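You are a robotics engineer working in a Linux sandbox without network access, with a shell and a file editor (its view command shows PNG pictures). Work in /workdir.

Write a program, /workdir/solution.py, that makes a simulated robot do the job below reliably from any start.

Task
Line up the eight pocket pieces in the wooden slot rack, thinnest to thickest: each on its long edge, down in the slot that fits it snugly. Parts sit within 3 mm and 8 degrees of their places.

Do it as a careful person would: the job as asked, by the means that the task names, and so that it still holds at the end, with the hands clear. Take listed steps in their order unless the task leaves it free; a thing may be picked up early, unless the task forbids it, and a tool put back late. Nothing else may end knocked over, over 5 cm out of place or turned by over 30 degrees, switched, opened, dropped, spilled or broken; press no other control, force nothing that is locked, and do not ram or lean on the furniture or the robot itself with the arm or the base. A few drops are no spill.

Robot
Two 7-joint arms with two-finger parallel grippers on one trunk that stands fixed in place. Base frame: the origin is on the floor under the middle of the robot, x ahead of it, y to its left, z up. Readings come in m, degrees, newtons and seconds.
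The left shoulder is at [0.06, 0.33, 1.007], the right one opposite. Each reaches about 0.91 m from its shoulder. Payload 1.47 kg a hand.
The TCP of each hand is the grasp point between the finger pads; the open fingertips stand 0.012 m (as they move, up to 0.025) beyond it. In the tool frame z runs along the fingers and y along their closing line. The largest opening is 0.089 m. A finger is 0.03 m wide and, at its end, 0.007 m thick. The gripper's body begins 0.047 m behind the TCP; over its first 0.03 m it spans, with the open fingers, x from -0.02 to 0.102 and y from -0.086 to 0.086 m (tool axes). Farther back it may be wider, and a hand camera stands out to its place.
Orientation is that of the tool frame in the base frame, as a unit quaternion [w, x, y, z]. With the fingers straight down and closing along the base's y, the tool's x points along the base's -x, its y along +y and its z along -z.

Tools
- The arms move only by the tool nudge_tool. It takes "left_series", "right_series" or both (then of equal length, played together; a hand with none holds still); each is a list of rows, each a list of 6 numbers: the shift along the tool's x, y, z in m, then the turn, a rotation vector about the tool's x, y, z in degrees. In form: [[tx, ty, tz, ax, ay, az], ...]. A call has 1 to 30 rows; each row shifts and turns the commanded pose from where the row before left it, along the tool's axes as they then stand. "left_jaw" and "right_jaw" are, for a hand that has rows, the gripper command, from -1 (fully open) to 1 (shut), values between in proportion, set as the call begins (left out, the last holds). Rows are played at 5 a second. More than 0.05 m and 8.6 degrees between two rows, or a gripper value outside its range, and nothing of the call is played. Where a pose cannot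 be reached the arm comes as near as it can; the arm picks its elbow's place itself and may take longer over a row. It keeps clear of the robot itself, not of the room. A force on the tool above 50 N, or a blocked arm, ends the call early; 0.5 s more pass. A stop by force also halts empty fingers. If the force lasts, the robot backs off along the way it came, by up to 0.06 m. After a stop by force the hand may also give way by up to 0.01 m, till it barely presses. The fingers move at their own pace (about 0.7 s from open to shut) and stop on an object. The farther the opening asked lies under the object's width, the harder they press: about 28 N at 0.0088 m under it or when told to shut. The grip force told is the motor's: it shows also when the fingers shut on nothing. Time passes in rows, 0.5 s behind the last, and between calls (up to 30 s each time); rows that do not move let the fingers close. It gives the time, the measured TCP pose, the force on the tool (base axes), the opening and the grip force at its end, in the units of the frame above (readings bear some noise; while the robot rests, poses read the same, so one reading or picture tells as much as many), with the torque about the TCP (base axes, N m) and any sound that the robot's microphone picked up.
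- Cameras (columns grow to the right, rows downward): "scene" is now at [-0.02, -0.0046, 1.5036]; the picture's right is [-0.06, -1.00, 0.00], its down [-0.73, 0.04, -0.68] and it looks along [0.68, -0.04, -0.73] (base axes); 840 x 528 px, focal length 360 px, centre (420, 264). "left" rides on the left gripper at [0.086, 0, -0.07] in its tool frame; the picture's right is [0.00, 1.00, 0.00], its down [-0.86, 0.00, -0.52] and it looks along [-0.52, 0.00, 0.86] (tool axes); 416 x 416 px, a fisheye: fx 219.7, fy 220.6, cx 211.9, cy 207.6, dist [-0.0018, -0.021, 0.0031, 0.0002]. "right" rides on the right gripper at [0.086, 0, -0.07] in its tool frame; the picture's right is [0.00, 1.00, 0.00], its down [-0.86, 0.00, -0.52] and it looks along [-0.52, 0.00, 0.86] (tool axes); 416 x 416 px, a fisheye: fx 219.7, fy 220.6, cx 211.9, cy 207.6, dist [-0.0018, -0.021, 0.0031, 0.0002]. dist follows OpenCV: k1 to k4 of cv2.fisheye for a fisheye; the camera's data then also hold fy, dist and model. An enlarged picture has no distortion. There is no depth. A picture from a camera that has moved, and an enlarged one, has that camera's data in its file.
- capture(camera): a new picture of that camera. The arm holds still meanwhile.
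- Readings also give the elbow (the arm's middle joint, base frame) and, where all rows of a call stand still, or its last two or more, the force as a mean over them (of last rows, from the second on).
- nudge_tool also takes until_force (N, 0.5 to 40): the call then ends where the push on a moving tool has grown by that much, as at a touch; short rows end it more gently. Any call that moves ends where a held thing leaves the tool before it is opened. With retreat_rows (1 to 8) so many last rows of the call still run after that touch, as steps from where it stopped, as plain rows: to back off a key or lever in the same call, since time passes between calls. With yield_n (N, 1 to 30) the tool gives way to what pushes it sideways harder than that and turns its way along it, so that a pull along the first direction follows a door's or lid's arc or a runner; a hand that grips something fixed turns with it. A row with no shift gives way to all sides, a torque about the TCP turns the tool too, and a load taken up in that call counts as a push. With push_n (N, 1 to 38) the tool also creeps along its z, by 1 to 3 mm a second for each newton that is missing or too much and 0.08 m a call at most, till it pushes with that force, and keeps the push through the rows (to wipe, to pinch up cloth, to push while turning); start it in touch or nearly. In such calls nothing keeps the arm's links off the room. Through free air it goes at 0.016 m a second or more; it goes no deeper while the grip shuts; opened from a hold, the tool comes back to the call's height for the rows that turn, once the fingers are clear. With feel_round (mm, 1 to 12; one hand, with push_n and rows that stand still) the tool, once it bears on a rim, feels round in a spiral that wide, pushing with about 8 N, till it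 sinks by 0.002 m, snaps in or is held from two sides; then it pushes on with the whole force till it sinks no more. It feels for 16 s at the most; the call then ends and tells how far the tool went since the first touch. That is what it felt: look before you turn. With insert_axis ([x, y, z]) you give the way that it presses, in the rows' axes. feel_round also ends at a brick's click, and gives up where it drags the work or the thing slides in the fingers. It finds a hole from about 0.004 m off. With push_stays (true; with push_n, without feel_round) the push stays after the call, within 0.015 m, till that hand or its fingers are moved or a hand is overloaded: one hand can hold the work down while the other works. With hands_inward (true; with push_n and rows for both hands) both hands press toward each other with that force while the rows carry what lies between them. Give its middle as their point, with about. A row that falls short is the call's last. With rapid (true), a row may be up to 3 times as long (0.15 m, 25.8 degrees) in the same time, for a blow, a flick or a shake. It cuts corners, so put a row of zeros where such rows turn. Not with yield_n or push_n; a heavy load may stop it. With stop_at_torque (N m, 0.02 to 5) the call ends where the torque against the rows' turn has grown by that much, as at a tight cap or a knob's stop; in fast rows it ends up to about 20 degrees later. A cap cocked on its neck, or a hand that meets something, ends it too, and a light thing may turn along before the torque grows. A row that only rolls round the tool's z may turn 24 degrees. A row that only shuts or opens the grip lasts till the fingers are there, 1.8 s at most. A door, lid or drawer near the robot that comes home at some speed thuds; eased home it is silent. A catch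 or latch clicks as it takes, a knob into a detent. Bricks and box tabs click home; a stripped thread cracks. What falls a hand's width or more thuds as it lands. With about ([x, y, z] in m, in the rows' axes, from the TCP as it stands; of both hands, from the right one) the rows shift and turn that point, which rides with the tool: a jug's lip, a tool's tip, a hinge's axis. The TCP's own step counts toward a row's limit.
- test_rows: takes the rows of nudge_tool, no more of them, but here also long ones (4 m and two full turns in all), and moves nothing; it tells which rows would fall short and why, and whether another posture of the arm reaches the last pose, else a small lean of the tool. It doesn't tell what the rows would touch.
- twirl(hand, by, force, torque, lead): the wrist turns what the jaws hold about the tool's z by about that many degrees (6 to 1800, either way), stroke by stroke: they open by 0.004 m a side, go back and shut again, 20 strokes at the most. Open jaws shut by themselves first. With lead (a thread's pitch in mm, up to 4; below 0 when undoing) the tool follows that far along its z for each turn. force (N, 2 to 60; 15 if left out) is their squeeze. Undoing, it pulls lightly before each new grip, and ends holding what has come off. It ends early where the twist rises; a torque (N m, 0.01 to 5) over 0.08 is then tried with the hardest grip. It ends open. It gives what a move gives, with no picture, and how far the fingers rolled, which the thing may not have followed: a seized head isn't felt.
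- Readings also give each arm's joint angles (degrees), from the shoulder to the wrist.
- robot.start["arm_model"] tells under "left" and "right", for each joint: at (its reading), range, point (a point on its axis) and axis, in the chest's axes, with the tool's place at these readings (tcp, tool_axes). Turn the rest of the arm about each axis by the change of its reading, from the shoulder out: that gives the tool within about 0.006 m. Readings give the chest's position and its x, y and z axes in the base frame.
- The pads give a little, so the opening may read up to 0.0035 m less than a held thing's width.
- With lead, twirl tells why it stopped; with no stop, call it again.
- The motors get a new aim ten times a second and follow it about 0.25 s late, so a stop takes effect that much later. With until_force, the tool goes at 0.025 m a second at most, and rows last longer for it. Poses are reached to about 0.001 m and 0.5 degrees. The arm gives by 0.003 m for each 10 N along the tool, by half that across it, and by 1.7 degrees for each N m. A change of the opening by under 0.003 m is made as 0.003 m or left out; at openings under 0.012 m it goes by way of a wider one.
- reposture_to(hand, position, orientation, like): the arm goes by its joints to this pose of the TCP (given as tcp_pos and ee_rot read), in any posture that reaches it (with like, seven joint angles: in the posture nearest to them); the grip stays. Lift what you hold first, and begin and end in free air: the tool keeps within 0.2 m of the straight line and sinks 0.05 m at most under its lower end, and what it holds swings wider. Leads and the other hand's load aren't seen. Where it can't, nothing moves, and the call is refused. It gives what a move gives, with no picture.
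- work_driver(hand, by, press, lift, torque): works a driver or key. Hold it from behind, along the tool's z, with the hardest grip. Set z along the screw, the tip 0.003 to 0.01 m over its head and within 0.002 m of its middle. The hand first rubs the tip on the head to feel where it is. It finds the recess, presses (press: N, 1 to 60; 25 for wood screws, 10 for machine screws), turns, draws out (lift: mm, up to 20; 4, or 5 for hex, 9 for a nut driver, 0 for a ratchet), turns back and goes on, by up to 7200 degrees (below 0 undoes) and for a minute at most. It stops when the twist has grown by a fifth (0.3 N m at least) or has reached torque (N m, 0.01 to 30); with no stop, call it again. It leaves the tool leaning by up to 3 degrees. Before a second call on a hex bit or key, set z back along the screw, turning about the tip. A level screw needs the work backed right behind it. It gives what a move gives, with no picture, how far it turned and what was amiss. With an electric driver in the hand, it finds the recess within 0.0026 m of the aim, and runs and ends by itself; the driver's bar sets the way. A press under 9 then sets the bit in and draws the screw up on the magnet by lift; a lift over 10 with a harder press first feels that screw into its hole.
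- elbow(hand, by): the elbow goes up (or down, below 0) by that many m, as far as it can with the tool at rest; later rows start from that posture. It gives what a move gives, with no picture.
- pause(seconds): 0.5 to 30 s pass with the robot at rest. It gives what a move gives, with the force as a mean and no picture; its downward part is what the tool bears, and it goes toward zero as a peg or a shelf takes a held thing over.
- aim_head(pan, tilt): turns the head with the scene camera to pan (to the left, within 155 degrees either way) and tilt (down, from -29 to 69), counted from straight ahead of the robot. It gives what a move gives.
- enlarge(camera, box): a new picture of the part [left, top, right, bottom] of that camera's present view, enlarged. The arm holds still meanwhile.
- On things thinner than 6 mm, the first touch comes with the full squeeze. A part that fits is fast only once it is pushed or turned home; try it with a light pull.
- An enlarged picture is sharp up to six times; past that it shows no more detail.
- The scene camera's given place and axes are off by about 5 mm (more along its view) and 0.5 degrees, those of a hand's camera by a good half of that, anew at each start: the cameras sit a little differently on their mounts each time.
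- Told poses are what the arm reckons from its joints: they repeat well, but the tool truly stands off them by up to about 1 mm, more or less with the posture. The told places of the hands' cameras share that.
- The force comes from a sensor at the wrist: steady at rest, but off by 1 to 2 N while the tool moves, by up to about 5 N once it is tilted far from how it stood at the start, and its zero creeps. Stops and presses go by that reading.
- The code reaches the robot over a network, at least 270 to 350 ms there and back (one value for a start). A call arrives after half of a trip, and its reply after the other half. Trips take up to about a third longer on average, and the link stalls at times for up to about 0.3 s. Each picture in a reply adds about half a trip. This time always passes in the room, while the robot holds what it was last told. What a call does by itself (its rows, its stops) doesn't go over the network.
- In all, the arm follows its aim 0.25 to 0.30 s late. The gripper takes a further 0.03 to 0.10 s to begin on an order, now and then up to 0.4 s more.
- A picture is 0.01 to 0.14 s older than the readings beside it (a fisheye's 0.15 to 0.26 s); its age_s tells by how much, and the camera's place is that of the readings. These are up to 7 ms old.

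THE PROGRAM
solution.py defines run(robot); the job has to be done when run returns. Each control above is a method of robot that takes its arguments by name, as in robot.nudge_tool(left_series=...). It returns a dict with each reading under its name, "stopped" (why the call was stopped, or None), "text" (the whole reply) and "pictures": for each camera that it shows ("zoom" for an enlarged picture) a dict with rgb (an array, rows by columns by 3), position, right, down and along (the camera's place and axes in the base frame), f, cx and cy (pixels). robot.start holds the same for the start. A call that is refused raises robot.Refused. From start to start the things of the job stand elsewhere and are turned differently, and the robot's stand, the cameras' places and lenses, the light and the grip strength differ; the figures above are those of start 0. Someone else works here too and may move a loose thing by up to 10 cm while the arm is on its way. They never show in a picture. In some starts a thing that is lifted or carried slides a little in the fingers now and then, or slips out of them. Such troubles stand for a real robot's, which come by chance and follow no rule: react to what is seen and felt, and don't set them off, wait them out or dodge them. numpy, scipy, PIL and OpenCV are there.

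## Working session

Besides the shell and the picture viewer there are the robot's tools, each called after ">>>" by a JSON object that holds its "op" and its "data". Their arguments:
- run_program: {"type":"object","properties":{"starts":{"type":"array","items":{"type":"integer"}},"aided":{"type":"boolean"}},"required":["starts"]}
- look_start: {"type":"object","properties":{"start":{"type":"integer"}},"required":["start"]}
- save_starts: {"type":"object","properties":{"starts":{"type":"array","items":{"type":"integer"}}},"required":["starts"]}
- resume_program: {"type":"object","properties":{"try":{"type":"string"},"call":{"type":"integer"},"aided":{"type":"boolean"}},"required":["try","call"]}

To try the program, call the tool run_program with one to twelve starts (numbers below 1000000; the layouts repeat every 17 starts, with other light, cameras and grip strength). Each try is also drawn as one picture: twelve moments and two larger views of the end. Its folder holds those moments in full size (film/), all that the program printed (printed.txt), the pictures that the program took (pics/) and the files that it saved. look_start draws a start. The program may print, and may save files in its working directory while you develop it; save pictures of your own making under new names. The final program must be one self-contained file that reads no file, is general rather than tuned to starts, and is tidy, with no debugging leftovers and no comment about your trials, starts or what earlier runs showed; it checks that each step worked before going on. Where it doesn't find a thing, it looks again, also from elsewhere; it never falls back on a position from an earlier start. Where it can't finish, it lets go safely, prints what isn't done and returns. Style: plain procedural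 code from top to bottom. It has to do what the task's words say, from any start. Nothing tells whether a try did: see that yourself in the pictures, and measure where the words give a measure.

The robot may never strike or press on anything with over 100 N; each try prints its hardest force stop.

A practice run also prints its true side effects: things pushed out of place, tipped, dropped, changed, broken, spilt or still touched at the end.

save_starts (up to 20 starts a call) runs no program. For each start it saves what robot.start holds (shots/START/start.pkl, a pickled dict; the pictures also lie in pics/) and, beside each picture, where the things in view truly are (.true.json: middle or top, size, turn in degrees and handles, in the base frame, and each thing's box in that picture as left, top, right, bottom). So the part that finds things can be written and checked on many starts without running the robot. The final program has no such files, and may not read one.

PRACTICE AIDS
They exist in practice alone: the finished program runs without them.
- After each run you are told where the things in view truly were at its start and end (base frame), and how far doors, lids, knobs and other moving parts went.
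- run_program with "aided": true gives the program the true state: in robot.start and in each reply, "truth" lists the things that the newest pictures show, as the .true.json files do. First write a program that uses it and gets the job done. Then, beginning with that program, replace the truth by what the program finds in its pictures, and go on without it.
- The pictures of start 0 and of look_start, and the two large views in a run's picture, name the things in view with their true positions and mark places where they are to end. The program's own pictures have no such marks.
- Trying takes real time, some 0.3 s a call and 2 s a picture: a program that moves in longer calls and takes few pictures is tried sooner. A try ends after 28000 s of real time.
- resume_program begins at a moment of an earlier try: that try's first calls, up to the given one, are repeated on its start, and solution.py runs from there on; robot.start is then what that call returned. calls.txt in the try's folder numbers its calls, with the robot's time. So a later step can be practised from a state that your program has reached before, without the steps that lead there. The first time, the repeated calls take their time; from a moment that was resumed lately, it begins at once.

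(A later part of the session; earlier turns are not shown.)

```bash
cd /workdir && wc -l dev/main.py && sed -n 1,420p dev/main.py
```

```text
996 dev/main.py
"""Line up the eight pocket pieces in the slot rack, each down in the slot that fits it.

The head camera finds the boards, the rack and the pieces. A hand's camera measures each piece before it is
taken and its slot before it is put in; the finger gap confirms which piece is held. After any mishap the
table is surveyed again. A pose is a pair (place, axes) in the base frame, and `job` holds what is known.
"""
import cv2
import numpy as np
from scipy.ndimage import gaussian_filter1d
from scipy.optimize import linear_sum_assignment
from scipy.spatial.transform import Rotation

# The pieces, thinnest first. A piece's x runs along it, its y through it, and its z up when it stands.
NAMES = ["bottle opener", "key finder", "keyring light", "pocket loupe", "pocket compass", "pill case",
         "pocket tape measure", "pocket level"]
LENGTH = 0.058
THICK = np.array([8, 10, 12, 14, 16, 18, 20, 22]) / 1000
HEIGHT = np.array([26, 30, 27, 30, 33, 29, 34, 27]) / 1000
ROUNDING = np.array([7, 11, 8, 12, 10, 5, 12, 4]) / 1000
COLOURS = [[150, 147, 145], [205, 206, 208], [150, 28, 30], [22, 22, 25], [210, 100, 35], [35, 72, 150],
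           [205, 175, 45], [85, 42, 150]]
FELT = [72, 80, 92]
GROUND_COLOURS = [FELT, [42, 46, 54], [180, 140, 110], [175, 135, 80], [70, 48, 28]]

# The rack's place is on its top, on the line through the slots' middles; its x runs from thin to thick.
SLOT_AT = np.array([-140, -107, -72, -35, 4, 45, 88, 133]) / 1000
SLOT_PLAY, SLOT_LENGTH, SLOT_DEPTH = 0.0013, 0.0604, 0.012
RACK_MIDDLE, RACK_HALF = np.array([0, -0.0075, -0.015]), np.array([0.1675, 0.048, 0.015])
BOARD_HALF = np.array([0.095, 0.100, 0.004])
TABLE_Z, BOARD_Z, RACK_Z, CARRY_Z = 0.760, 0.768, 0.790, 0.826
WORK_MIDDLE, WORK_HALF = np.array([0.63, 0, 0.778]), np.array([0.24, 0.62])

# The robot.
SIDE, OTHER = {"left": 1, "right": -1}, {"left": "right", "right": "left"}
OPENING, FINGER_HALF, FINGER_THICK, SPARE = 0.0888, 0.015, 0.00723, 0.016
CAMERA_AT = np.array([0.086, 0, -0.070])
CAMERA_AXES = Rotation.from_matrix([[0, -0.8557, -0.5175], [1, 0, 0], [0, -0.5175, 0.8557]]).as_matrix()
POSTURE = [-30, 20, 30, 110, -20, 50, 10]
LEANS = (0, 10, 20, 30, 40)
UP = np.array([0.0, 0.0, 1.0])


# ---------------------------------------------------------------- geometry

def turn(degrees):
    return Rotation.from_rotvec(np.radians(degrees)).as_matrix()


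def turn_between(axes, other):
    return np.degrees(Rotation.from_matrix(axes.T @ other).as_rotvec())


def level_axes(heading):
    return turn(UP * heading)


def heading_of(axes):
    return np.degrees(np.arctan2(axes[1, 0], axes[0, 0]))


def lattice(xs, ys, zs=(0,)):
    return np.stack(np.meshgrid(xs, ys, zs, indexing="ij"), -1).reshape(-1, 3)


def raised(pose, height):
    return pose[0] + height * UP, pose[1]


def alike(pose, other, distance):
    return np.linalg.norm((pose[0] - other[0])[:2]) < distance and np.linalg.norm(turn_between(pose[1], other[1])) < 3.5


def lies_flat(pose):
    return abs(pose[1][2, 1]) > 0.7


def slot_pose(rack, slot):
    """The middle of a slot's mouth, with x along the slot and away from the robot."""
    origin, axes = rack
    along = axes[:, 1] * np.sign(axes[0, 1])
    return origin + axes[:, 0] * SLOT_AT[slot], np.stack([along, np.cross(axes[:, 2], along), axes[:, 2]], 1)


def seat_pose(rack, piece):
    return raised(slot_pose(rack, piece), HEIGHT[piece] / 2 - SLOT_DEPTH)


def piece_box(piece, pose):
    return pose[0], pose[1], np.array([LENGTH, THICK[piece], HEIGHT[piece]]) / 2


def rack_box(rack):
    return rack[0] + rack[1] @ RACK_MIDDLE, rack[1], RACK_HALF


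def other_pieces(job, piece):
    """The boxes (middle, axes, half size) of all pieces but one."""
    poses = {**job["loose"], **{seated: seat_pose(job["rack"], seated) for seated in job["seated"]}}
    return [piece_box(other, pose) for other, pose in poses.items() if other != piece]


def over(box, points, margin=0.0):
    """Which points lie above or below a box."""
    middle, axes, half = box
    frame = level_axes(heading_of(axes))
    return (np.abs((points - middle) @ frame) < np.abs(frame.T @ axes) @ half + margin)[..., :2].all(-1)


def ground(job, points, boxes=()):
    """The height of the table, a board, the rack or one of the boxes under each point."""
    heights = np.full(points.shape[:-1], TABLE_Z)
    for box in [*job["boards"], rack_box(job["rack"]), *boxes]:
        heights = np.maximum(heights, over(box, points) * (box[0][2] + np.abs(box[1][2]) @ box[2]))
    return heights


# ---------------------------------------------------------------- moving

def tool_pose(job, hand):
    w, x, y, z = job["now"][hand + "_ee_rot"]
    return np.array(job["now"][hand + "_tcp_pos"], float), Rotation.from_quat([x, y, z, w]).as_matrix()


def tool_axes(axes, lean):
    """Fingers down, closing along y, the camera toward x, and the wrist leaning back from x."""
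    return axes @ turn([0, -lean, 0]) @ np.diag([1.0, -1.0, -1.0])


def tip_length(gap):
    return 0.024 - 0.0137 * (gap / OPENING) ** 2.6


def hold_pose(hold, foot):
    """The tool's pose that sets the foot of a held piece at this pose."""
    axes, lean = tool_axes(foot[1], hold["lean"]), np.radians(hold["lean"])
    tip = [hold["ahead"], 0, hold["rise"] + FINGER_HALF * np.sin(lean)]
    return foot[0] + foot[1] @ tip - tip_length(hold["width"]) * axes[:, 2], axes


def face_hold(hand, piece, lean):
    """A hold on the faces of a standing piece, above the part that goes into the slot."""
    return dict(hand=hand, lean=lean, width=THICK[piece], rise=SLOT_DEPTH + 0.002, ahead=0.0)


def stretch(hand, pose):
    """How far the wrist is from the shoulder."""
    place, axes = pose
    wrist = place - 0.247 * axes[:, 2] - [0.06, 0.33 * SIDE[hand], 1.007]
    along = wrist @ axes[:, 2]
    return np.hypot(along, np.linalg.norm(wrist - along * axes[:, 2]) - 0.076)


def reaches(hold, foot):
    limit = 0.635 if hold["lean"] == LEANS[-1] else 0.60
    return stretch(hold["hand"], raised(hold_pose(hold, foot), 0.04)) < limit


def jaw(gap):
    return float(np.clip(1 - 2 * gap / OPENING, -1, 1))


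def move(job, hand, poses, step=0.04, gap=None, **options):
    """Lead the tool through the poses in straight lines; tells whether it arrived."""
    rows, (place, axes) = [], job["aim"][hand]
    for goal, goal_axes in poses:
        spin = turn_between(axes, goal_axes)
        count = int(np.ceil(max(1, np.linalg.norm(goal - place) / step, np.linalg.norm(spin) / 8)))
        for _ in range(count):
            rows.append((np.r_[axes.T @ (goal - place), spin] / count).tolist())
            axes = axes @ turn(spin / count)
        place = goal
    if gap is not None:
        options[hand + "_jaw"] = jaw(gap)
    for first in range(0, len(rows), 30):
        job["now"] = job["robot"].nudge_tool(**{hand + "_series": rows[first:first + 30]}, **options)
        if job["now"]["stopped"]:
            break
    here, here_axes = tool_pose(job, hand)
    twist = turn_between(axes, here_axes)
    arrived = not job["now"]["stopped"] and np.linalg.norm(here - place) < 0.004 and np.linalg.norm(twist) < 2
    share = 0.4 if arrived else 1
    job["aim"][hand] = place + share * (here - place), axes @ turn(share * twist)
    if not arrived and "until_force" not in options: note("   NOT ARRIVED", hand, (here - place) * 1000, twist, job["now"]["stopped"])
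    return arrived


def travel(job, hand, pose, gap=None, step=0.04):
    """Go to a pose through free air, rising first if it lies higher."""
    for _ in range(2):
        here = job["aim"][hand]
        if move(job, hand, [raised(here, max(0, pose[0][2] - here[0][2])), pose], step, gap):
            return True
    return False


def lift(job, hand, height):
    return move(job, hand, [raised(job["aim"][hand], height)], step=0.02)


def grip(job, hand, gap):
    job["now"] = job["robot"].nudge_tool(**{hand + "_series": [[0] * 6], hand + "_jaw": jaw(gap)})


def holding(job, hold):
    off = job["now"][hold["hand"] + "_finger_gap"] - hold["width"]
    return abs(off) < (0.001 if hold["width"] < 0.025 else 0.0035)


def park(job, hand):
    """Take the empty hand out of the head camera's view and put the arm in its usual posture."""
    pose = np.array([0.40, 0.60 * SIDE[hand], 1.02]), tool_axes(level_axes(35 * SIDE[hand]), 0)
    place = tool_pose(job, hand)[0]
    if np.linalg.norm(place - pose[0]) < 0.01:
        return
    if place[2] < 0.97:
        move(job, hand, [(np.r_[place[:2], max(place[2], 0.90)], job["aim"][hand][1]), pose])
    x, y, z, w = Rotation.from_matrix(pose[1]).as_quat().tolist()
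    try:
        job["now"] = job["robot"].reposture_to(hand=hand, position=pose[0].tolist(), orientation=[w, x, y, z],
                                               like=POSTURE)
        job["aim"][hand] = tool_pose(job, hand)
    except job["robot"].Refused as why:
        note("   REFUSED park", why)
        travel(job, hand, pose)


# ---------------------------------------------------------------- cameras

def as_view(picture, offset=np.zeros(6)):
    """A picture with its camera's pose, corrected by an offset (mm, degrees) in the camera's axes."""
    axes = np.stack([picture["right"], picture["down"], picture["along"]], 1)
    view = {key: picture[key] for key in ("f", "fy", "cx", "cy", "dist") if key in picture}
    return dict(view, rgb=picture["rgb"].astype(np.float32), place=picture["position"] + axes @ offset[:3] / 1000,
                axes=axes @ turn(offset[3:]))


def project(view, points):
    x, y, z = np.moveaxis((points - view["place"]) @ view["axes"], -1, 0)
    if "dist" in view:
        radius = np.hypot(x, y) + 1e-9
        angle = np.arctan2(radius, z)
        scale = angle * np.polyval([*view["dist"][::-1], 1], angle ** 2) / radius
    else:
        scale = 1 / np.maximum(z, 1e-3)
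    return np.stack([view["cx"] + view["f"] * scale * x, view["cy"] + view.get("fy", view["f"]) * scale * y], -1)


def at_height(view, points, height):
    """Where the lines of sight to the points cross a level plane."""
    eye = view["place"]
    return eye + (points - eye) * (height - eye[2]) / (points[..., 2:] - eye[2])


def colours_at(view, pixels):
    """The colours at these pixels, and which of them lie in the picture."""
    flat = (pixels - 0.5).astype(np.float32).reshape(len(pixels), -1, 2)
    colours = cv2.remap(view["rgb"], flat[..., 0], flat[..., 1], cv2.INTER_LINEAR, borderMode=cv2.BORDER_REPLICATE)
    return colours.reshape(*pixels.shape[:-1], 3), ((pixels > 0) & (pixels < view["rgb"].shape[1::-1])).all(-1)


def hand_look(job, hand, points=None):
    """A picture from a hand's camera: all of its view, or the part round the points enlarged."""
    if points is None:
        return as_view(job["robot"].capture(camera=hand)["pictures"][hand], job["offset"][hand])
    place, axes = tool_pose(job, hand)
    lens = dict(job["lens"][hand], place=place + axes @ CAMERA_AT, axes=axes @ CAMERA_AXES)
    pixels = project(lens, points)
    half = np.clip(np.ptp(pixels, axis=0).max() / 2, 35, 130)
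    middle = np.clip((pixels.min(0) + pixels.max(0)) / 2, half, len(lens["rgb"]) - half)
    box = np.r_[middle - half, middle + half].astype(int).tolist()
    return as_view(job["robot"].enlarge(camera=hand, box=box)["pictures"]["zoom"], job["offset"][hand])


def scene_look(job):
    """Enlarged pictures of the table's middle and both sides from the head camera."""
    lens, views = job["lens"]["scene"], []
    size = np.array(lens["rgb"].shape[1::-1])
    for y in (0.0, 0.36, -0.36):
        spot = WORK_MIDDLE + [0, y, 0]
        half = size / size[0] * lens["f"] * 0.28 / ((spot - lens["place"]) @ lens["axes"][:, 2])
        middle = np.clip(project(lens, spot), half, size - half)
        box = np.r_[middle - half, middle + half].astype(int).tolist()
        view = as_view(job["robot"].enlarge(camera="scene", box=box)["pictures"]["zoom"])
        views.append(dict(view, place=view["place"] + job["scene_shift"]))
    return views


def best_view(views, point):
    return min(views, key=lambda view: np.linalg.norm(project(view, point) - [view["rgb"].shape[1] / 2, 0]))


def plan_view(views, middle, half, step):
    """What the views show of a level plane: a map with rows along x and columns along y."""
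    xs, ys = (c + np.arange(-h, h + step / 2, step) for c, h in zip(middle, half))
    grid = lattice(xs, ys, middle[2:]).reshape(len(xs), len(ys), 3)
    colours, seen = np.zeros(grid.shape, np.float32), np.zeros(grid.shape[:2], bool)
    for view in views:
        more, inside = colours_at(view, project(view, grid))
        colours[inside & ~seen] = more[inside & ~seen]
        seen |= inside
    return grid, colours, seen


def scan(grid, layers, pattern, headings, size, allowed=True):
    """Slide a pattern, one kernel for each layer of a map, over it; gives the best score, place and heading."""
    step = grid[1, 0, 0] - grid[0, 0, 0]
    span = np.arange(-int(size / step), int(size / step) + 1) * step
    offsets, best = np.stack(np.meshgrid(span, span, indexing="ij"), -1), (-np.inf, None, None)
    for heading in headings:
        score = sum(cv2.filter2D(layer.astype(np.float32), -1, kernel, borderType=cv2.BORDER_CONSTANT)
                    for layer, kernel in zip(layers, pattern(offsets, heading)))
        peak = np.unravel_index(np.where(allowed, score, -9).argmax(), score.shape)
        if score[peak] > best[0]:
            best = score[peak], grid[peak], heading
    return best


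def tint(colours):
    """Hue and brightness, scaled by how much each may vary with the light."""
    red, green, blue = np.moveaxis(np.log(np.asarray(colours, np.float32) + 20), -1, 0)
    return np.stack([(red - green) / 0.12, (blue - green) / 0.12, (red + green + blue) / 3 / 0.35], -1)


def likeness(colours, piece):
    """From 0 to 1: whether a colour is nearer to the piece's than to any other. Steel and white count alike."""
    rivals = [colour for other, colour in enumerate(COLOURS) if other != piece and {other, piece} != {0, 1}]
    distances = np.linalg.norm(tint(colours)[..., None, :] - tint([COLOURS[piece]] + rivals + GROUND_COLOURS), axis=-1)
    return 1 / (1 + np.exp(np.clip(2 * (distances[..., 0] - distances[..., 1:].min(-1)), -20, 20)))


def adjust(misses, trust, x, stiffness, scale):
    """Least squares that outliers do not sway, with springs that draw the unknowns toward zero."""
    slopes = np.stack([(misses(x + 0.01 * unit) - misses(x)) / 0.01 for unit in np.eye(len(x))], 1)
    springs = np.square(stiffness)
    for _ in range(8):
        errors = misses(x)
        weighted = slopes.T * trust / (1 + (errors / scale) ** 2)
        x = x - np.linalg.solve(weighted @ slopes + np.diag(springs), weighted @ errors + springs * x)
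    return x


def find_edges(view, points, normals, tangents, reach):
    """Where the picture brightens most along each normal; gives the rays there, which are in view, and how sharp."""
    steps = np.linspace(-reach, reach, 2 * int(reach / 0.0001) + 1)
    spread = np.linspace(-0.0015, 0.0015, 7)
    patches = points[:, None, None] + steps[:, None, None] * normals[:, None, None] + spread[:, None] * tangents[:, None, None]
    colours, inside = colours_at(view, project(view, patches))
    slope = gaussian_filter1d(colours[..., :2].mean((2, 3)), 2.5, axis=1, order=1)
    row, peak = np.arange(len(points)), slope[:, 1:-1].argmax(1) + 1
    before, top, after = slope[row, peak - 1], slope[row, peak], slope[row, peak + 1]
    shift = steps[peak] + 0.0001 * np.clip(0.5 * (before - after) / (before - 2 * top + after - 1e-9), -1, 1)
    return points + shift[:, None] * normals - view["place"], inside.all((1, 2)), top


def miss(eye, rays, points, tangents):
    """By how many mm the rays pass the edges."""
    across = np.cross(rays, tangents)
    return 1000 * ((points - eye) * across).sum(1) / np.linalg.norm(across, axis=1)


def calibrate(job, hand):
    """How the hand's camera sits on its mount, from where it sees the open fingertips; gives (merit, offset)."""
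    gap = job["now"][hand + "_finger_gap"]
    points, normals = [], []
    for side in (-1, 1):
        points += [[FINGER_HALF, side * (gap / 2 + FINGER_THICK), z] for z in (-0.002, 0.001, 0.004)]
        points += [[FINGER_HALF, side * (gap / 2 + FINGER_THICK - 0.0027), tip_length(OPENING)]] * 2
        normals += [[0, side, 0]] * 3 + [[0, 0, 1]] * 2
    points, normals = np.array(points), np.array(normals, float)
    tangents = np.cross([1, 0, 0], normals)
    place, axes = tool_pose(job, hand)
    view = hand_look(job, hand, place + lattice([0.015], [-0.062, 0.062], [0.005]) @ axes.T)

    def mount(x):
        return CAMERA_AT + CAMERA_AXES @ x[:3] / 1000, CAMERA_AXES @ turn(x[3:])

    def misses(x):
        return miss(mount(x)[0], rays @ mount(x)[1].T, points, tangents)

    x = np.zeros(6)
    for reach in (0.006, 0.006, 0.003, 0.0015):
        view["place"], view["axes"] = mount(x)
        rays, _, sharp = find_edges(view, points, normals, tangents, reach)
        rays = rays @ view["axes"]
        x = adjust(misses, 1, x, [0.02, 0.02, 0.02, 0.3, 0.3, 0.15], 400 * reach)
    note("calib", hand, x, "%.2f" % np.abs(misses(x)).max(), sharp)
    return min(sharp.min() / 4, 0.12 / np.abs(misses(x)).max()), x


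# ---------------------------------------------------------------- finding the boards and the rack

def find_boards(views):
    grid, colours, seen = plan_view(views, np.r_[WORK_MIDDLE[:2], BOARD_Z], WORK_HALF, 0.004)
    felt = seen & (np.linalg.norm(tint(colours) - tint(FELT), axis=-1) < 1.6)

    def pattern(offsets, heading):
        out = (np.abs(offsets @ level_axes(heading)[:2, :2]) - BOARD_HALF[:2] + 0.006).max(-1)
        inner, outer = (out < 0) & (out > -0.016), (out > 0) & (out < 0.012)
        return [inner / inner.sum() - outer / outer.sum()]

    matches = [scan(grid, [felt], pattern, range(-44, 45, 2), 0.15, side * grid[..., 1] > 0) for side in (1, -1)]
    note("boards", [(round(float(s), 2), p[:2], h) for s, p, h in matches])
    return [(place - UP * BOARD_HALF[2], level_axes(heading), BOARD_HALF) for score, place, heading in matches
            if score > 0.25]


def find_rack(views, middle, half, seated):
    """The best match of the row of slots, with the colours of the pieces already in them."""
    grid, colours, seen = plan_view(views, np.r_[middle[:2], RACK_Z], half, 0.002)
    usual = cv2.medianBlur(colours.astype(np.uint8), 31)
    odd = np.minimum(np.linalg.norm(np.log((colours + 10) / (usual + 10.0)), axis=2) / 0.6, 1)
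    layers = [np.where(seen, odd, 0.4)]
    for piece in seated:
        top = np.r_[middle[:2], RACK_Z + HEIGHT[piece] - SLOT_DEPTH - 0.005]
        layers.append(likeness(plan_view(views, top, half, 0.002)[1], piece) * seen)

    def pattern(offsets, heading):
        x, y = np.moveaxis(offsets @ level_axes(heading)[:2, :2], -1, 0)
        beside = np.abs(x[..., None] - SLOT_AT) - THICK / 2
        slots = (beside < 0) & (np.abs(y) < LENGTH / 2)[..., None]
```

```bash
cd /workdir && sed -n 420,760p dev/main.py
```

```text
        slots = (beside < 0) & (np.abs(y) < LENGTH / 2)[..., None]
        walls = (np.abs(x) < 0.160) & (np.abs(y) < 0.037) & ((beside.min(-1) > 0.002) | (np.abs(y) > 0.032))
        return [slots.any(-1) / slots.sum() - walls / walls.sum()] + \
               [slots[..., piece] / slots[..., piece].sum() / 8 for piece in seated]

    score, place, heading = scan(grid, layers, pattern, np.r_[36:145:2, 216:325:2], 0.170)
    note("find_rack %.2f" % score, place[:2] * 1000, heading)
    return score, (place, level_axes(heading))


def hidden(view, points, boxes):
    """Which points one of the boxes hides from the camera."""
    covered = np.zeros(len(points), bool)
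    for middle, axes, half in boxes:
        eye, rays = (view["place"] - middle) @ axes, (points - view["place"]) @ axes + 1e-12
        ends = np.stack([(-half - 0.002 - eye) / rays, (half + 0.002 - eye) / rays])
        enter, leave = ends.min(0).max(1), ends.max(0).min(1)
        covered |= (enter < leave) & (enter < 1) & (leave > 0)
    return covered


def fit_rack(view, rack, boxes, springs):
    """Fit the rims of the slots that the boxes leave in view; gives the rack's pose and the share that fits.

    The rack lies on the table, or with one end on a board. The springs hold its height, heading and tilt."""
    points, normals = [], []
    for middle, half in zip(SLOT_AT, (THICK + SLOT_PLAY) / 2):
        for side in (-1, 1):
            points += [[middle + side * half, y, 0] for y in np.linspace(-0.027, 0.027, 13)]
            points += [[middle + share * half, side * SLOT_LENGTH / 2, 0] for share in (-0.5, 0, 0.5)]
            normals += [[side, 0, 0]] * 13 + [[0, side, 0]] * 3
    points, normals = np.array(points), np.array(normals, float)
    tangents = np.cross(UP, normals)
    shown = ~hidden(view, rack[0] + points @ rack[1].T, boxes)

    def posed(x):
        axes = level_axes(x[3]) @ rack[1] @ turn([0, x[4], 0])
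        return np.r_[rack[0][:2], RACK_Z + RACK_HALF[0] * abs(axes[2, 0])] + x[:3] / 1000, axes

    def misses(x):
        origin, axes = posed(x)
        return miss(view["place"], rays, origin + points @ axes.T, tangents @ axes.T)

    x = np.zeros(5)
    for reach in (0.006, 0.003, 0.0015, 0.001):
        origin, axes = posed(x)
        rays, inside, sharp = find_edges(view, origin + points @ axes.T, normals @ axes.T, tangents @ axes.T, reach)
        clear = shown & inside & (sharp > 0.8)
        x = adjust(misses, clear, x, [0.01, 0.01, *springs], 150 * reach)
    pixel = 1000 * (view["place"][2] - RACK_Z) / view["f"]
    fits, ends = clear & (np.abs(misses(x)) < max(0.35, pixel)), normals[:, 1] != 0
    share = np.mean([fits[part].sum() / max(3, (shown & inside)[part].sum()) for part in (ends, ~ends)])
    note("fit_rack %.2f" % share, x, fits[ends].sum(), (shown & inside)[ends].sum(), fits[~ends].sum(), (shown & inside)[~ends].sum())
    return posed(x), share


# ---------------------------------------------------------------- finding the pieces

def shape_of(piece, sunk=0.0):
    """Points round a piece, without the part that is sunk in a slot."""
    arc, radius = np.radians([0, 22, 45, 68, 90]), ROUNDING[piece]
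    quarter = np.stack([LENGTH / 2 - radius + radius * np.cos(arc), np.full(5, THICK[piece] / 2 - 0.0002),
                        HEIGHT[piece] / 2 - radius + radius * np.sin(arc)], 1)
    points = (quarter * lattice([-1, 1], [-1, 1], [-1, 1])[:, None]).reshape(-1, 3)
    return np.maximum(points, [-1, -1, sunk - HEIGHT[piece] / 2])


def match_piece(view, piece, near, half, step, floors):
    """The best (score, pose) of the piece's outline near a point, standing and lying, for each floor."""
    def pattern(offsets, heading):
        points = at_height(view, near, floor + tall / 2) + shape_of(piece) @ (level_axes(heading) @ roll).T
        ring = cv2.convexHull((at_height(view, points, near[2]) - near)[:, :2].astype(np.float32))[:, 0]
        sides = np.roll(ring, -1, 0) - ring
        normals = sides[:, ::-1] * [1, -1] / (np.linalg.norm(sides, axis=1, keepdims=True) + 1e-9)
        depths = offsets @ normals.T - (ring * normals).sum(1)
        out, facing = depths.max(-1), normals[depths.argmax(-1)]
        inner, outer, rim = (out < 0) & (out > -0.005), (out > 0.001) & (out < 0.006), np.abs(out) < step
        return [inner / inner.sum() - outer / outer.sum(), rim * (2 * facing[..., 0] ** 2 - 1) / rim.sum(),
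                rim * 2 * facing.prod(-1) / rim.sum()]

    grid, colours, seen = plan_view([view], near, [half + 0.04] * 2, step / 3)
    logs = cv2.GaussianBlur(np.log(colours + 10), (0, 0), 0.7)
    dx, dy = (cv2.Sobel(logs, -1, *order, scale=1 / 8) for order in ((0, 1), (1, 0)))
    xx, yy, xy = (dx * dx).sum(2), (dy * dy).sum(2), (dx * dy).sum(2)
    layers = [likeness(colours, piece), 2 * (xx - yy) / (xx + yy + 0.02), 4 * xy / (xx + yy + 0.02)]
    layers, grid = [cv2.blur(layer * seen, (3, 3))[1::3, 1::3] for layer in layers], grid[1::3, 1::3]
    allowed, matches = np.abs(grid - near).max(-1) < half, []
    for floor in floors:
        for roll, tall in ((np.eye(3), HEIGHT[piece]), (turn([90, 0, 0]), THICK[piece])):
            score, place, heading = scan(grid, layers, pattern, range(0, 180, 6), 0.054, allowed)
            matches.append((score, (at_height(view, place, floor + tall / 2), level_axes(heading) @ roll)))
    return matches


def across_outline(view, points, steps):
    """Points spread on a convex thing's outline, its normals in the picture, and the colours at steps (mm) outward."""
    pixels = project(view, points)
    ring = cv2.convexHull(pixels.astype(np.float32), returnPoints=False)[:, 0]
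    ring = np.r_[ring, ring[0]]
    sides = np.diff(pixels[ring], axis=0)
    run = np.r_[0, np.cumsum(np.linalg.norm(sides, axis=1))]
    stops = (np.arange(80) + 0.5) / 80 * run[-1]
    side = np.searchsorted(run, stops) - 1
    share = ((stops - run[side]) / np.diff(run)[side])[:, None]
    rim = (1 - share) * points[ring[side]] + share * points[ring[side + 1]]
    tangents = sides[side] / np.diff(run)[side, None]
    normals = tangents[:, ::-1] * [1, -1]
    per_mm = view["f"] / np.linalg.norm(points.mean(0) - view["place"]) / 1000
    lines = steps[:, None, None] * normals[:, None, None] + np.linspace(-0.8, 0.8, 5)[:, None] * tangents[:, None, None]
    return rim, normals / per_mm, colours_at(view, project(view, rim)[:, None, None] + per_mm * lines)[0].mean(2)


def fit_piece(view, piece, pose, sunk=0.0):
    """Fit the piece's outline to a view, keeping its height.

    Gives its pose, the share of the outline that fits, how its colour stands out, and how much higher it seems."""
    shape, crosswise = shape_of(piece, sunk), np.cross(UP @ pose[1], [1, 0, 0])

    def posed(x):
        return pose[0] + x[:3] / 1000, level_axes(x[5]) @ pose[1] @ turn([x[3], 0, 0] + x[4] * crosswise)

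    def misses(x):
        middle, axes = posed(x)
        return (project(view, middle + own @ axes.T) * normals).sum(1) - found

    x = np.zeros(6)
    for reach in (5, 3, 2, 1.5):
        (middle, axes), steps = posed(x), np.arange(-reach, reach + 0.05, 0.1)
        rim, normals, colours = across_outline(view, middle + shape @ axes.T, steps)
        slope = 10 * np.linalg.norm(gaussian_filter1d(np.log(colours + 10), 2.5, axis=1, order=1), axis=2)
        peak = (np.minimum(slope, 1 + slope / 10) * np.exp(-0.5 * (steps / reach) ** 2)).argmax(1)
        own, found = (rim - middle) @ axes, (project(view, rim) * normals).sum(1) + steps[peak]
        trust = np.minimum(slope[np.arange(len(rim)), peak] / SHARP, 1) ** 2
        x = adjust(misses, trust, x, [0.02, 0.02, 0.5, 0.15, 0.7, 0.02], 0.4 * reach)
    fits, ends = trust * (np.abs(misses(x)) < 0.8), np.abs(own[:, 0]) > LENGTH / 2 - 0.006
    middle, axes = posed(x)
    colours = across_outline(view, middle + shape @ axes.T, np.array([-3, -1.5, 1.5, 3]))[2]
    return dict(pose=(at_height(view, middle, pose[0][2]), axes), share=(fits[ends].mean() + fits[~ends].mean()) / 2,
                contrast=likeness(colours, piece).mean(0) @ [0.5, 0.5, -0.5, -0.5], higher=x[2] / 1000)
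SHARP = 0.45


def convincing(fit, piece):
    """Black hardly stands out from shadows, so the loupe is told by its outline alone."""
    return fit["share"] + fit["contrast"] > 0.8 and (fit["contrast"] > 0.15 or max(COLOURS[piece]) < 40)


def measure_piece(job, views, piece, near):
    """The piece's pose in the last view of a hand's camera, or None. An earlier view helps to tell its height."""
    floors = np.unique(ground(job, near + lattice([-0.025, 0, 0.025], [-0.025, 0, 0.025])))
    guesses = [(pose, 0.0) for _, pose in match_piece(views[-1], piece, near, 0.035, 0.0015, floors)]
    if floors[-1] > RACK_Z - 0.004:
        place, axes = guesses[-2][0]
        place = at_height(views[-1], place, place[2] - SLOT_DEPTH / 2) - UP * SLOT_DEPTH / 2
        guesses.append(((place, axes), SLOT_DEPTH))
    best = -np.inf, None
    for pose, sunk in guesses:
        fits = [fit_piece(view, piece, pose, sunk) for view in views]
        place, axes = fits[-1]["pose"]
        afloat = abs(place[2] - np.abs(axes[2]) @ piece_box(piece, pose)[2] + sunk - ground(job, place)) > 0.005
        score = np.mean([fit["share"] + 0.3 * fit["contrast"] - 20 * abs(fit["higher"]) for fit in fits])
        score -= 0.1 * afloat + 30 * min(np.linalg.norm(fits[0]["pose"][0] - place), 0.005)
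        if score > best[0]:
            best = score, fits[-1]
    fit = best[1]
    note("  measure", piece, len(views), "%.2f %.2f %.1f" % (fit["share"], fit["contrast"], fit["higher"] * 1000), fit["pose"][0] * 1000, "flat" if lies_flat(fit["pose"]) else "up", "%.0f" % heading_of(fit["pose"][1]))
    taken = any(np.linalg.norm(fit["pose"][0] - seat_pose(job["rack"], other)[0]) < 0.014 for other in job["seated"])
    return fit["pose"] if convincing(fit, piece) and not taken else None


def is_seated(view, rack, piece, tolerance=0.003):
    seat = seat_pose(rack, piece)
    fit = fit_piece(view, piece, seat, SLOT_DEPTH)
    note("  seated?", piece, "%.2f %.2f %.1f" % (fit["share"], fit["contrast"], fit["higher"] * 1000), seat[1].T @ (fit["pose"][0] - seat[0]) * 1000, turn_between(seat[1], fit["pose"][1]))
    return convincing(fit, piece) and np.linalg.norm(fit["pose"][0] - seat[0]) < tolerance and fit["higher"] < 0.0055


def sightings(job, views, piece, grid, colours, likely):
    """(score, piece, pose) for the places on the table that look most like the piece."""
    like = (likeness(colours, piece) * likely ** 2).astype(np.float32)
    blobs, found = cv2.GaussianBlur(like, (0, 0), 4) - 0.7 * cv2.GaussianBlur(like, (0, 0), 14), []
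    for _ in range(6):
        peak = np.unravel_index(blobs.argmax(), blobs.shape)
        spot, view = grid[peak], best_view(views, grid[peak])
        blobs[np.linalg.norm(grid - spot, axis=-1) < 0.035] = -1
        score, (place, axes) = max(match_piece(view, piece, spot, 0.024, 0.002, [TABLE_Z]), key=lambda match: match[0])
        for floor in (RACK_Z, BOARD_Z, TABLE_Z):
            pose = at_height(view, place, place[2] + floor - TABLE_Z), axes
            if ground(job, pose[0]) > floor - 0.004:
                break
        score += likely[peak] - 0.6 * sum(np.linalg.norm(pose[0] - place) < 0.03 for place in job["not_at"][piece])
        if piece in job["loose"] and np.linalg.norm(pose[0] - job["loose"][piece][0]) < 0.02:
            score += 0.3
        found.append((score, piece, pose))
    note("  sight", piece, *["%.2f" % f[0] + str((f[2][0][:2] * 1000).round().astype(int)) for f in sorted(found, key=lambda f: -f[0])[:3]])
    return found


def share_out(found):
    """Give each piece one of its sightings, no two the same place, so that the scores add up highest."""
    places, scores, poses = [], np.zeros((len(NAMES), len(found))), {}
    for score, piece, pose in sorted(found, key=lambda sighting: -sighting[0]):
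        at = next((k for k, place in enumerate(places) if np.linalg.norm(place - pose[0]) < 0.022), len(places))
        if at == len(places):
            places.append(pose[0])
        if (piece, at) not in poses:
            scores[piece, at], poses[piece, at] = score, pose
    pairs = zip(*linear_sum_assignment(scores, maximize=True))
    return {int(piece): poses[piece, at] for piece, at in pairs if (piece, at) in poses}


def survey(job):
    """Find the boards, the rack and all pieces with the head camera. Tells whether the rack was seen."""
    for hand in SIDE:
        park(job, hand)
    views = scene_look(job)
    job["boards"] = find_boards(views)
    score, rack = find_rack(views, WORK_MIDDLE, WORK_HALF, job["seated"])
    if score < 0.25:
        return False
    if not (job["rack_measured"] and alike(rack, job["rack"], 0.008)):
        job["rack"], job["rack_measured"] = rack, False
    view = best_view(views, rack[0])
    job["seated"] = [piece for piece in job["seated"] if is_seated(view, rack, piece, 0.007)]
    grid, colours, seen = plan_view(views, WORK_MIDDLE, WORK_HALF, 0.002)
    first = plan_view([dict(old, place=new["place"]) for old, new in zip(job.setdefault("first_views", views), views)],
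                      WORK_MIDDLE, WORK_HALF, 0.002)[1]
    change = np.abs(cv2.GaussianBlur(np.log((colours + 10) / (first + 10)), (0, 0), 1.5)).max(-1)
    likely = cv2.dilate(np.uint8(change > 0.2), np.ones((9, 9))) > 0
    for board in job["boards"]:
        likely |= over(board, grid, 0.005)
    for piece in job["seated"]:
        middle, axes, half = piece_box(piece, seat_pose(rack, piece))
        seen &= ~hidden(view, grid.reshape(-1, 3), [(middle, axes, half + 0.002)]).reshape(seen.shape)
    job["loose"] = share_out([sighting for piece in range(len(NAMES)) if piece not in job["seated"] for sighting in
                              sightings(job, views, piece, grid, colours, seen * np.where(likely, 1, 0.3))])
    note("SURVEY seated", job["seated"], {k: ((p[0] * 1000).round().astype(int).tolist(), "flat" if lies_flat(p) else "up") for k, p in sorted(job["loose"].items())})
    return True


def measure_rack(job, hand, boxes=()):
    """Find the rack in the whole view of a hand's camera. Tells whether it was seen."""
    view = hand_look(job, hand)
    rack = find_rack([view], job["rack"][0], (0.18, 0.30), job["seated"])[1]
    rack, share = fit_rack(view, rack, [*other_pieces(job, None), *boxes], [0.3, 0.1, 2])
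    if share > 0.4:
        job["rack"], job["rack_measured"] = rack, True
    return share > 0.4


def look_at_rack(job, hand):
    """Measure the rack from above, and set the head camera right by it. Tells whether both cameras agree."""
    from_head, (mouth, axes) = job["rack"], slot_pose(job["rack"], 4)
    park(job, OTHER[hand])
    travel(job, hand, (mouth + axes @ [-0.07, 0.03 * SIDE[hand], 0.13], tool_axes(axes, 20)), OPENING)
    if not (measure_rack(job, hand) and alike(from_head, job["rack"], 0.03)):
        job["rack_measured"] = False
        return False
    shift = (job["rack"][0] - from_head[0]) * [1, 1, 0]
    note("shift", shift * 1000, turn_between(from_head[1], job["rack"][1]))
    job["scene_shift"] = job["scene_shift"] + shift
    job["boards"] = [(middle + shift, axes, half) for middle, axes, half in job["boards"]]
    job["loose"] = {piece: (place + shift, axes) for piece, (place, axes) in job["loose"].items()}
    return True


def calibrate_over_table(job, hand):
    """Calibrate a hand's camera at a place where the dark fingertips stand out against the table."""
    park(job, OTHER[hand])
    results = []
    for shift in ([0.06, 0.04, 0.12], [0.10, 0.02, 0.12], [-0.04, 0.05, 0.12], [0.02, 0.10, 0.12]):
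        place = job["rack"][0] + np.multiply(shift, [1, SIDE[hand], 1])
        travel(job, hand, (place, tool_axes(level_axes(-15 * SIDE[hand]), 40)), OPENING)
        results.append(calibrate(job, hand))
        if results[-1][0] > 1:
            break
    job["offset"][hand] = max(results, key=lambda result: result[0])[1]


# ---------------------------------------------------------------- choosing what to do

def finger_points(hold, foot):
    """Points a little outside the open fingers, as they stand round a piece."""
    place, axes = hold_pose(hold, foot)
    inner, outer, tip = (hold["width"] + SPARE) / 2, (hold["width"] + SPARE) / 2 + FINGER_THICK + 0.002, tip_length(hold["width"])
    points = lattice(np.linspace(-1, 1, 5) * (FINGER_HALF + 0.002), [-outer, -inner, inner, outer], [tip, tip - 0.02])
    return place + points @ axes.T


def can_insert(job, piece, hold):
    return hold["width"] == THICK[piece] and reaches(hold, slot_pose(job["rack"], piece))


def can_hand_over(hold):
    return hold["width"] == LENGTH and hold["rise"] < SLOT_DEPTH and hold["lean"] == 0


def choose_hold(job, piece, pose, hands=tuple(SIDE)):
    """The best way to take a piece: (cost, hold, pose of its foot), or None where no hand reaches it."""
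    flat = lies_flat(pose)
    tall, broad = (THICK[piece], HEIGHT[piece]) if flat else (HEIGHT[piece], THICK[piece])
    boxes, choices = other_pieces(job, piece), []
    for quarter in range(4):
        heading = (heading_of(pose[1]) + 90 * quarter + 180) % 360 - 180
        foot = pose[0] - UP * tall / 2, level_axes(heading)
        for hand in hands if abs(heading) < 100 else ():
            for lean in LEANS:
                hold = dict(face_hold(hand, piece, lean), width=LENGTH if quarter % 2 else broad)
                if flat:
                    hold.update(rise=0.001, ahead=0.008 if lean else 0.0)
                if reaches(hold, foot):
                    points = finger_points(hold, foot)
                    blocked = (points[:, 2] + 0.003 < ground(job, points, boxes)).sum()
                    useful = can_insert(job, piece, hold) or can_hand_over(hold)
                    failed = job["failed"][piece].count((hand, hold["width"]))
                    cost = 2 * (not useful) + min(blocked, 1) * 3 + blocked / 4 + 1.2 * failed
                    cost += lean / 100 + abs(heading) / 200 - SIDE[hand] * pose[0][1]
                    choices.append((cost, hold, foot))
    return min(choices, key=lambda choice: choice[0], default=None)


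def next_piece(job, last_hand):
    """Pieces astray on the rack come first and lying ones last; a hand keeps working while it can."""
    ranks = []
    for piece, pose in job["loose"].items():
        choice = choose_hold(job, piece, pose)
        if choice and job["tries"][piece] < 8:
            hand = choice[1]["hand"]
            astray = over(rack_box(job["rack"]), pose[0], 0.01)
            slot_side = SIDE[hand] * slot_pose(job["rack"], piece)[0][1]
            ranks.append((job["tries"][piece] // 3, not astray, lies_flat(pose), hand != last_hand, slot_side, piece, hand))
    return min(ranks)[-2:] if ranks else (None, None)


def free_spot(job, piece, hold):
    """A pose on the flat between the boards' outer edges to set a held piece down for its next hold."""
    corners = np.concatenate([middle + lattice([-1, 1], [-1, 1]) * half @ axes.T
                              for middle, axes, half in [*job["boards"], rack_box(job["rack"])]])
    hull = cv2.convexHull(corners[:, :2].astype(np.float32))
    spots = [spot for spot in WORK_MIDDLE + lattice(np.arange(-0.2, 0.2, 0.01), np.arange(-0.5, 0.5, 0.01))
             if cv2.pointPolygonTest(hull, spot[:2].tolist(), True) > 0.035]
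```

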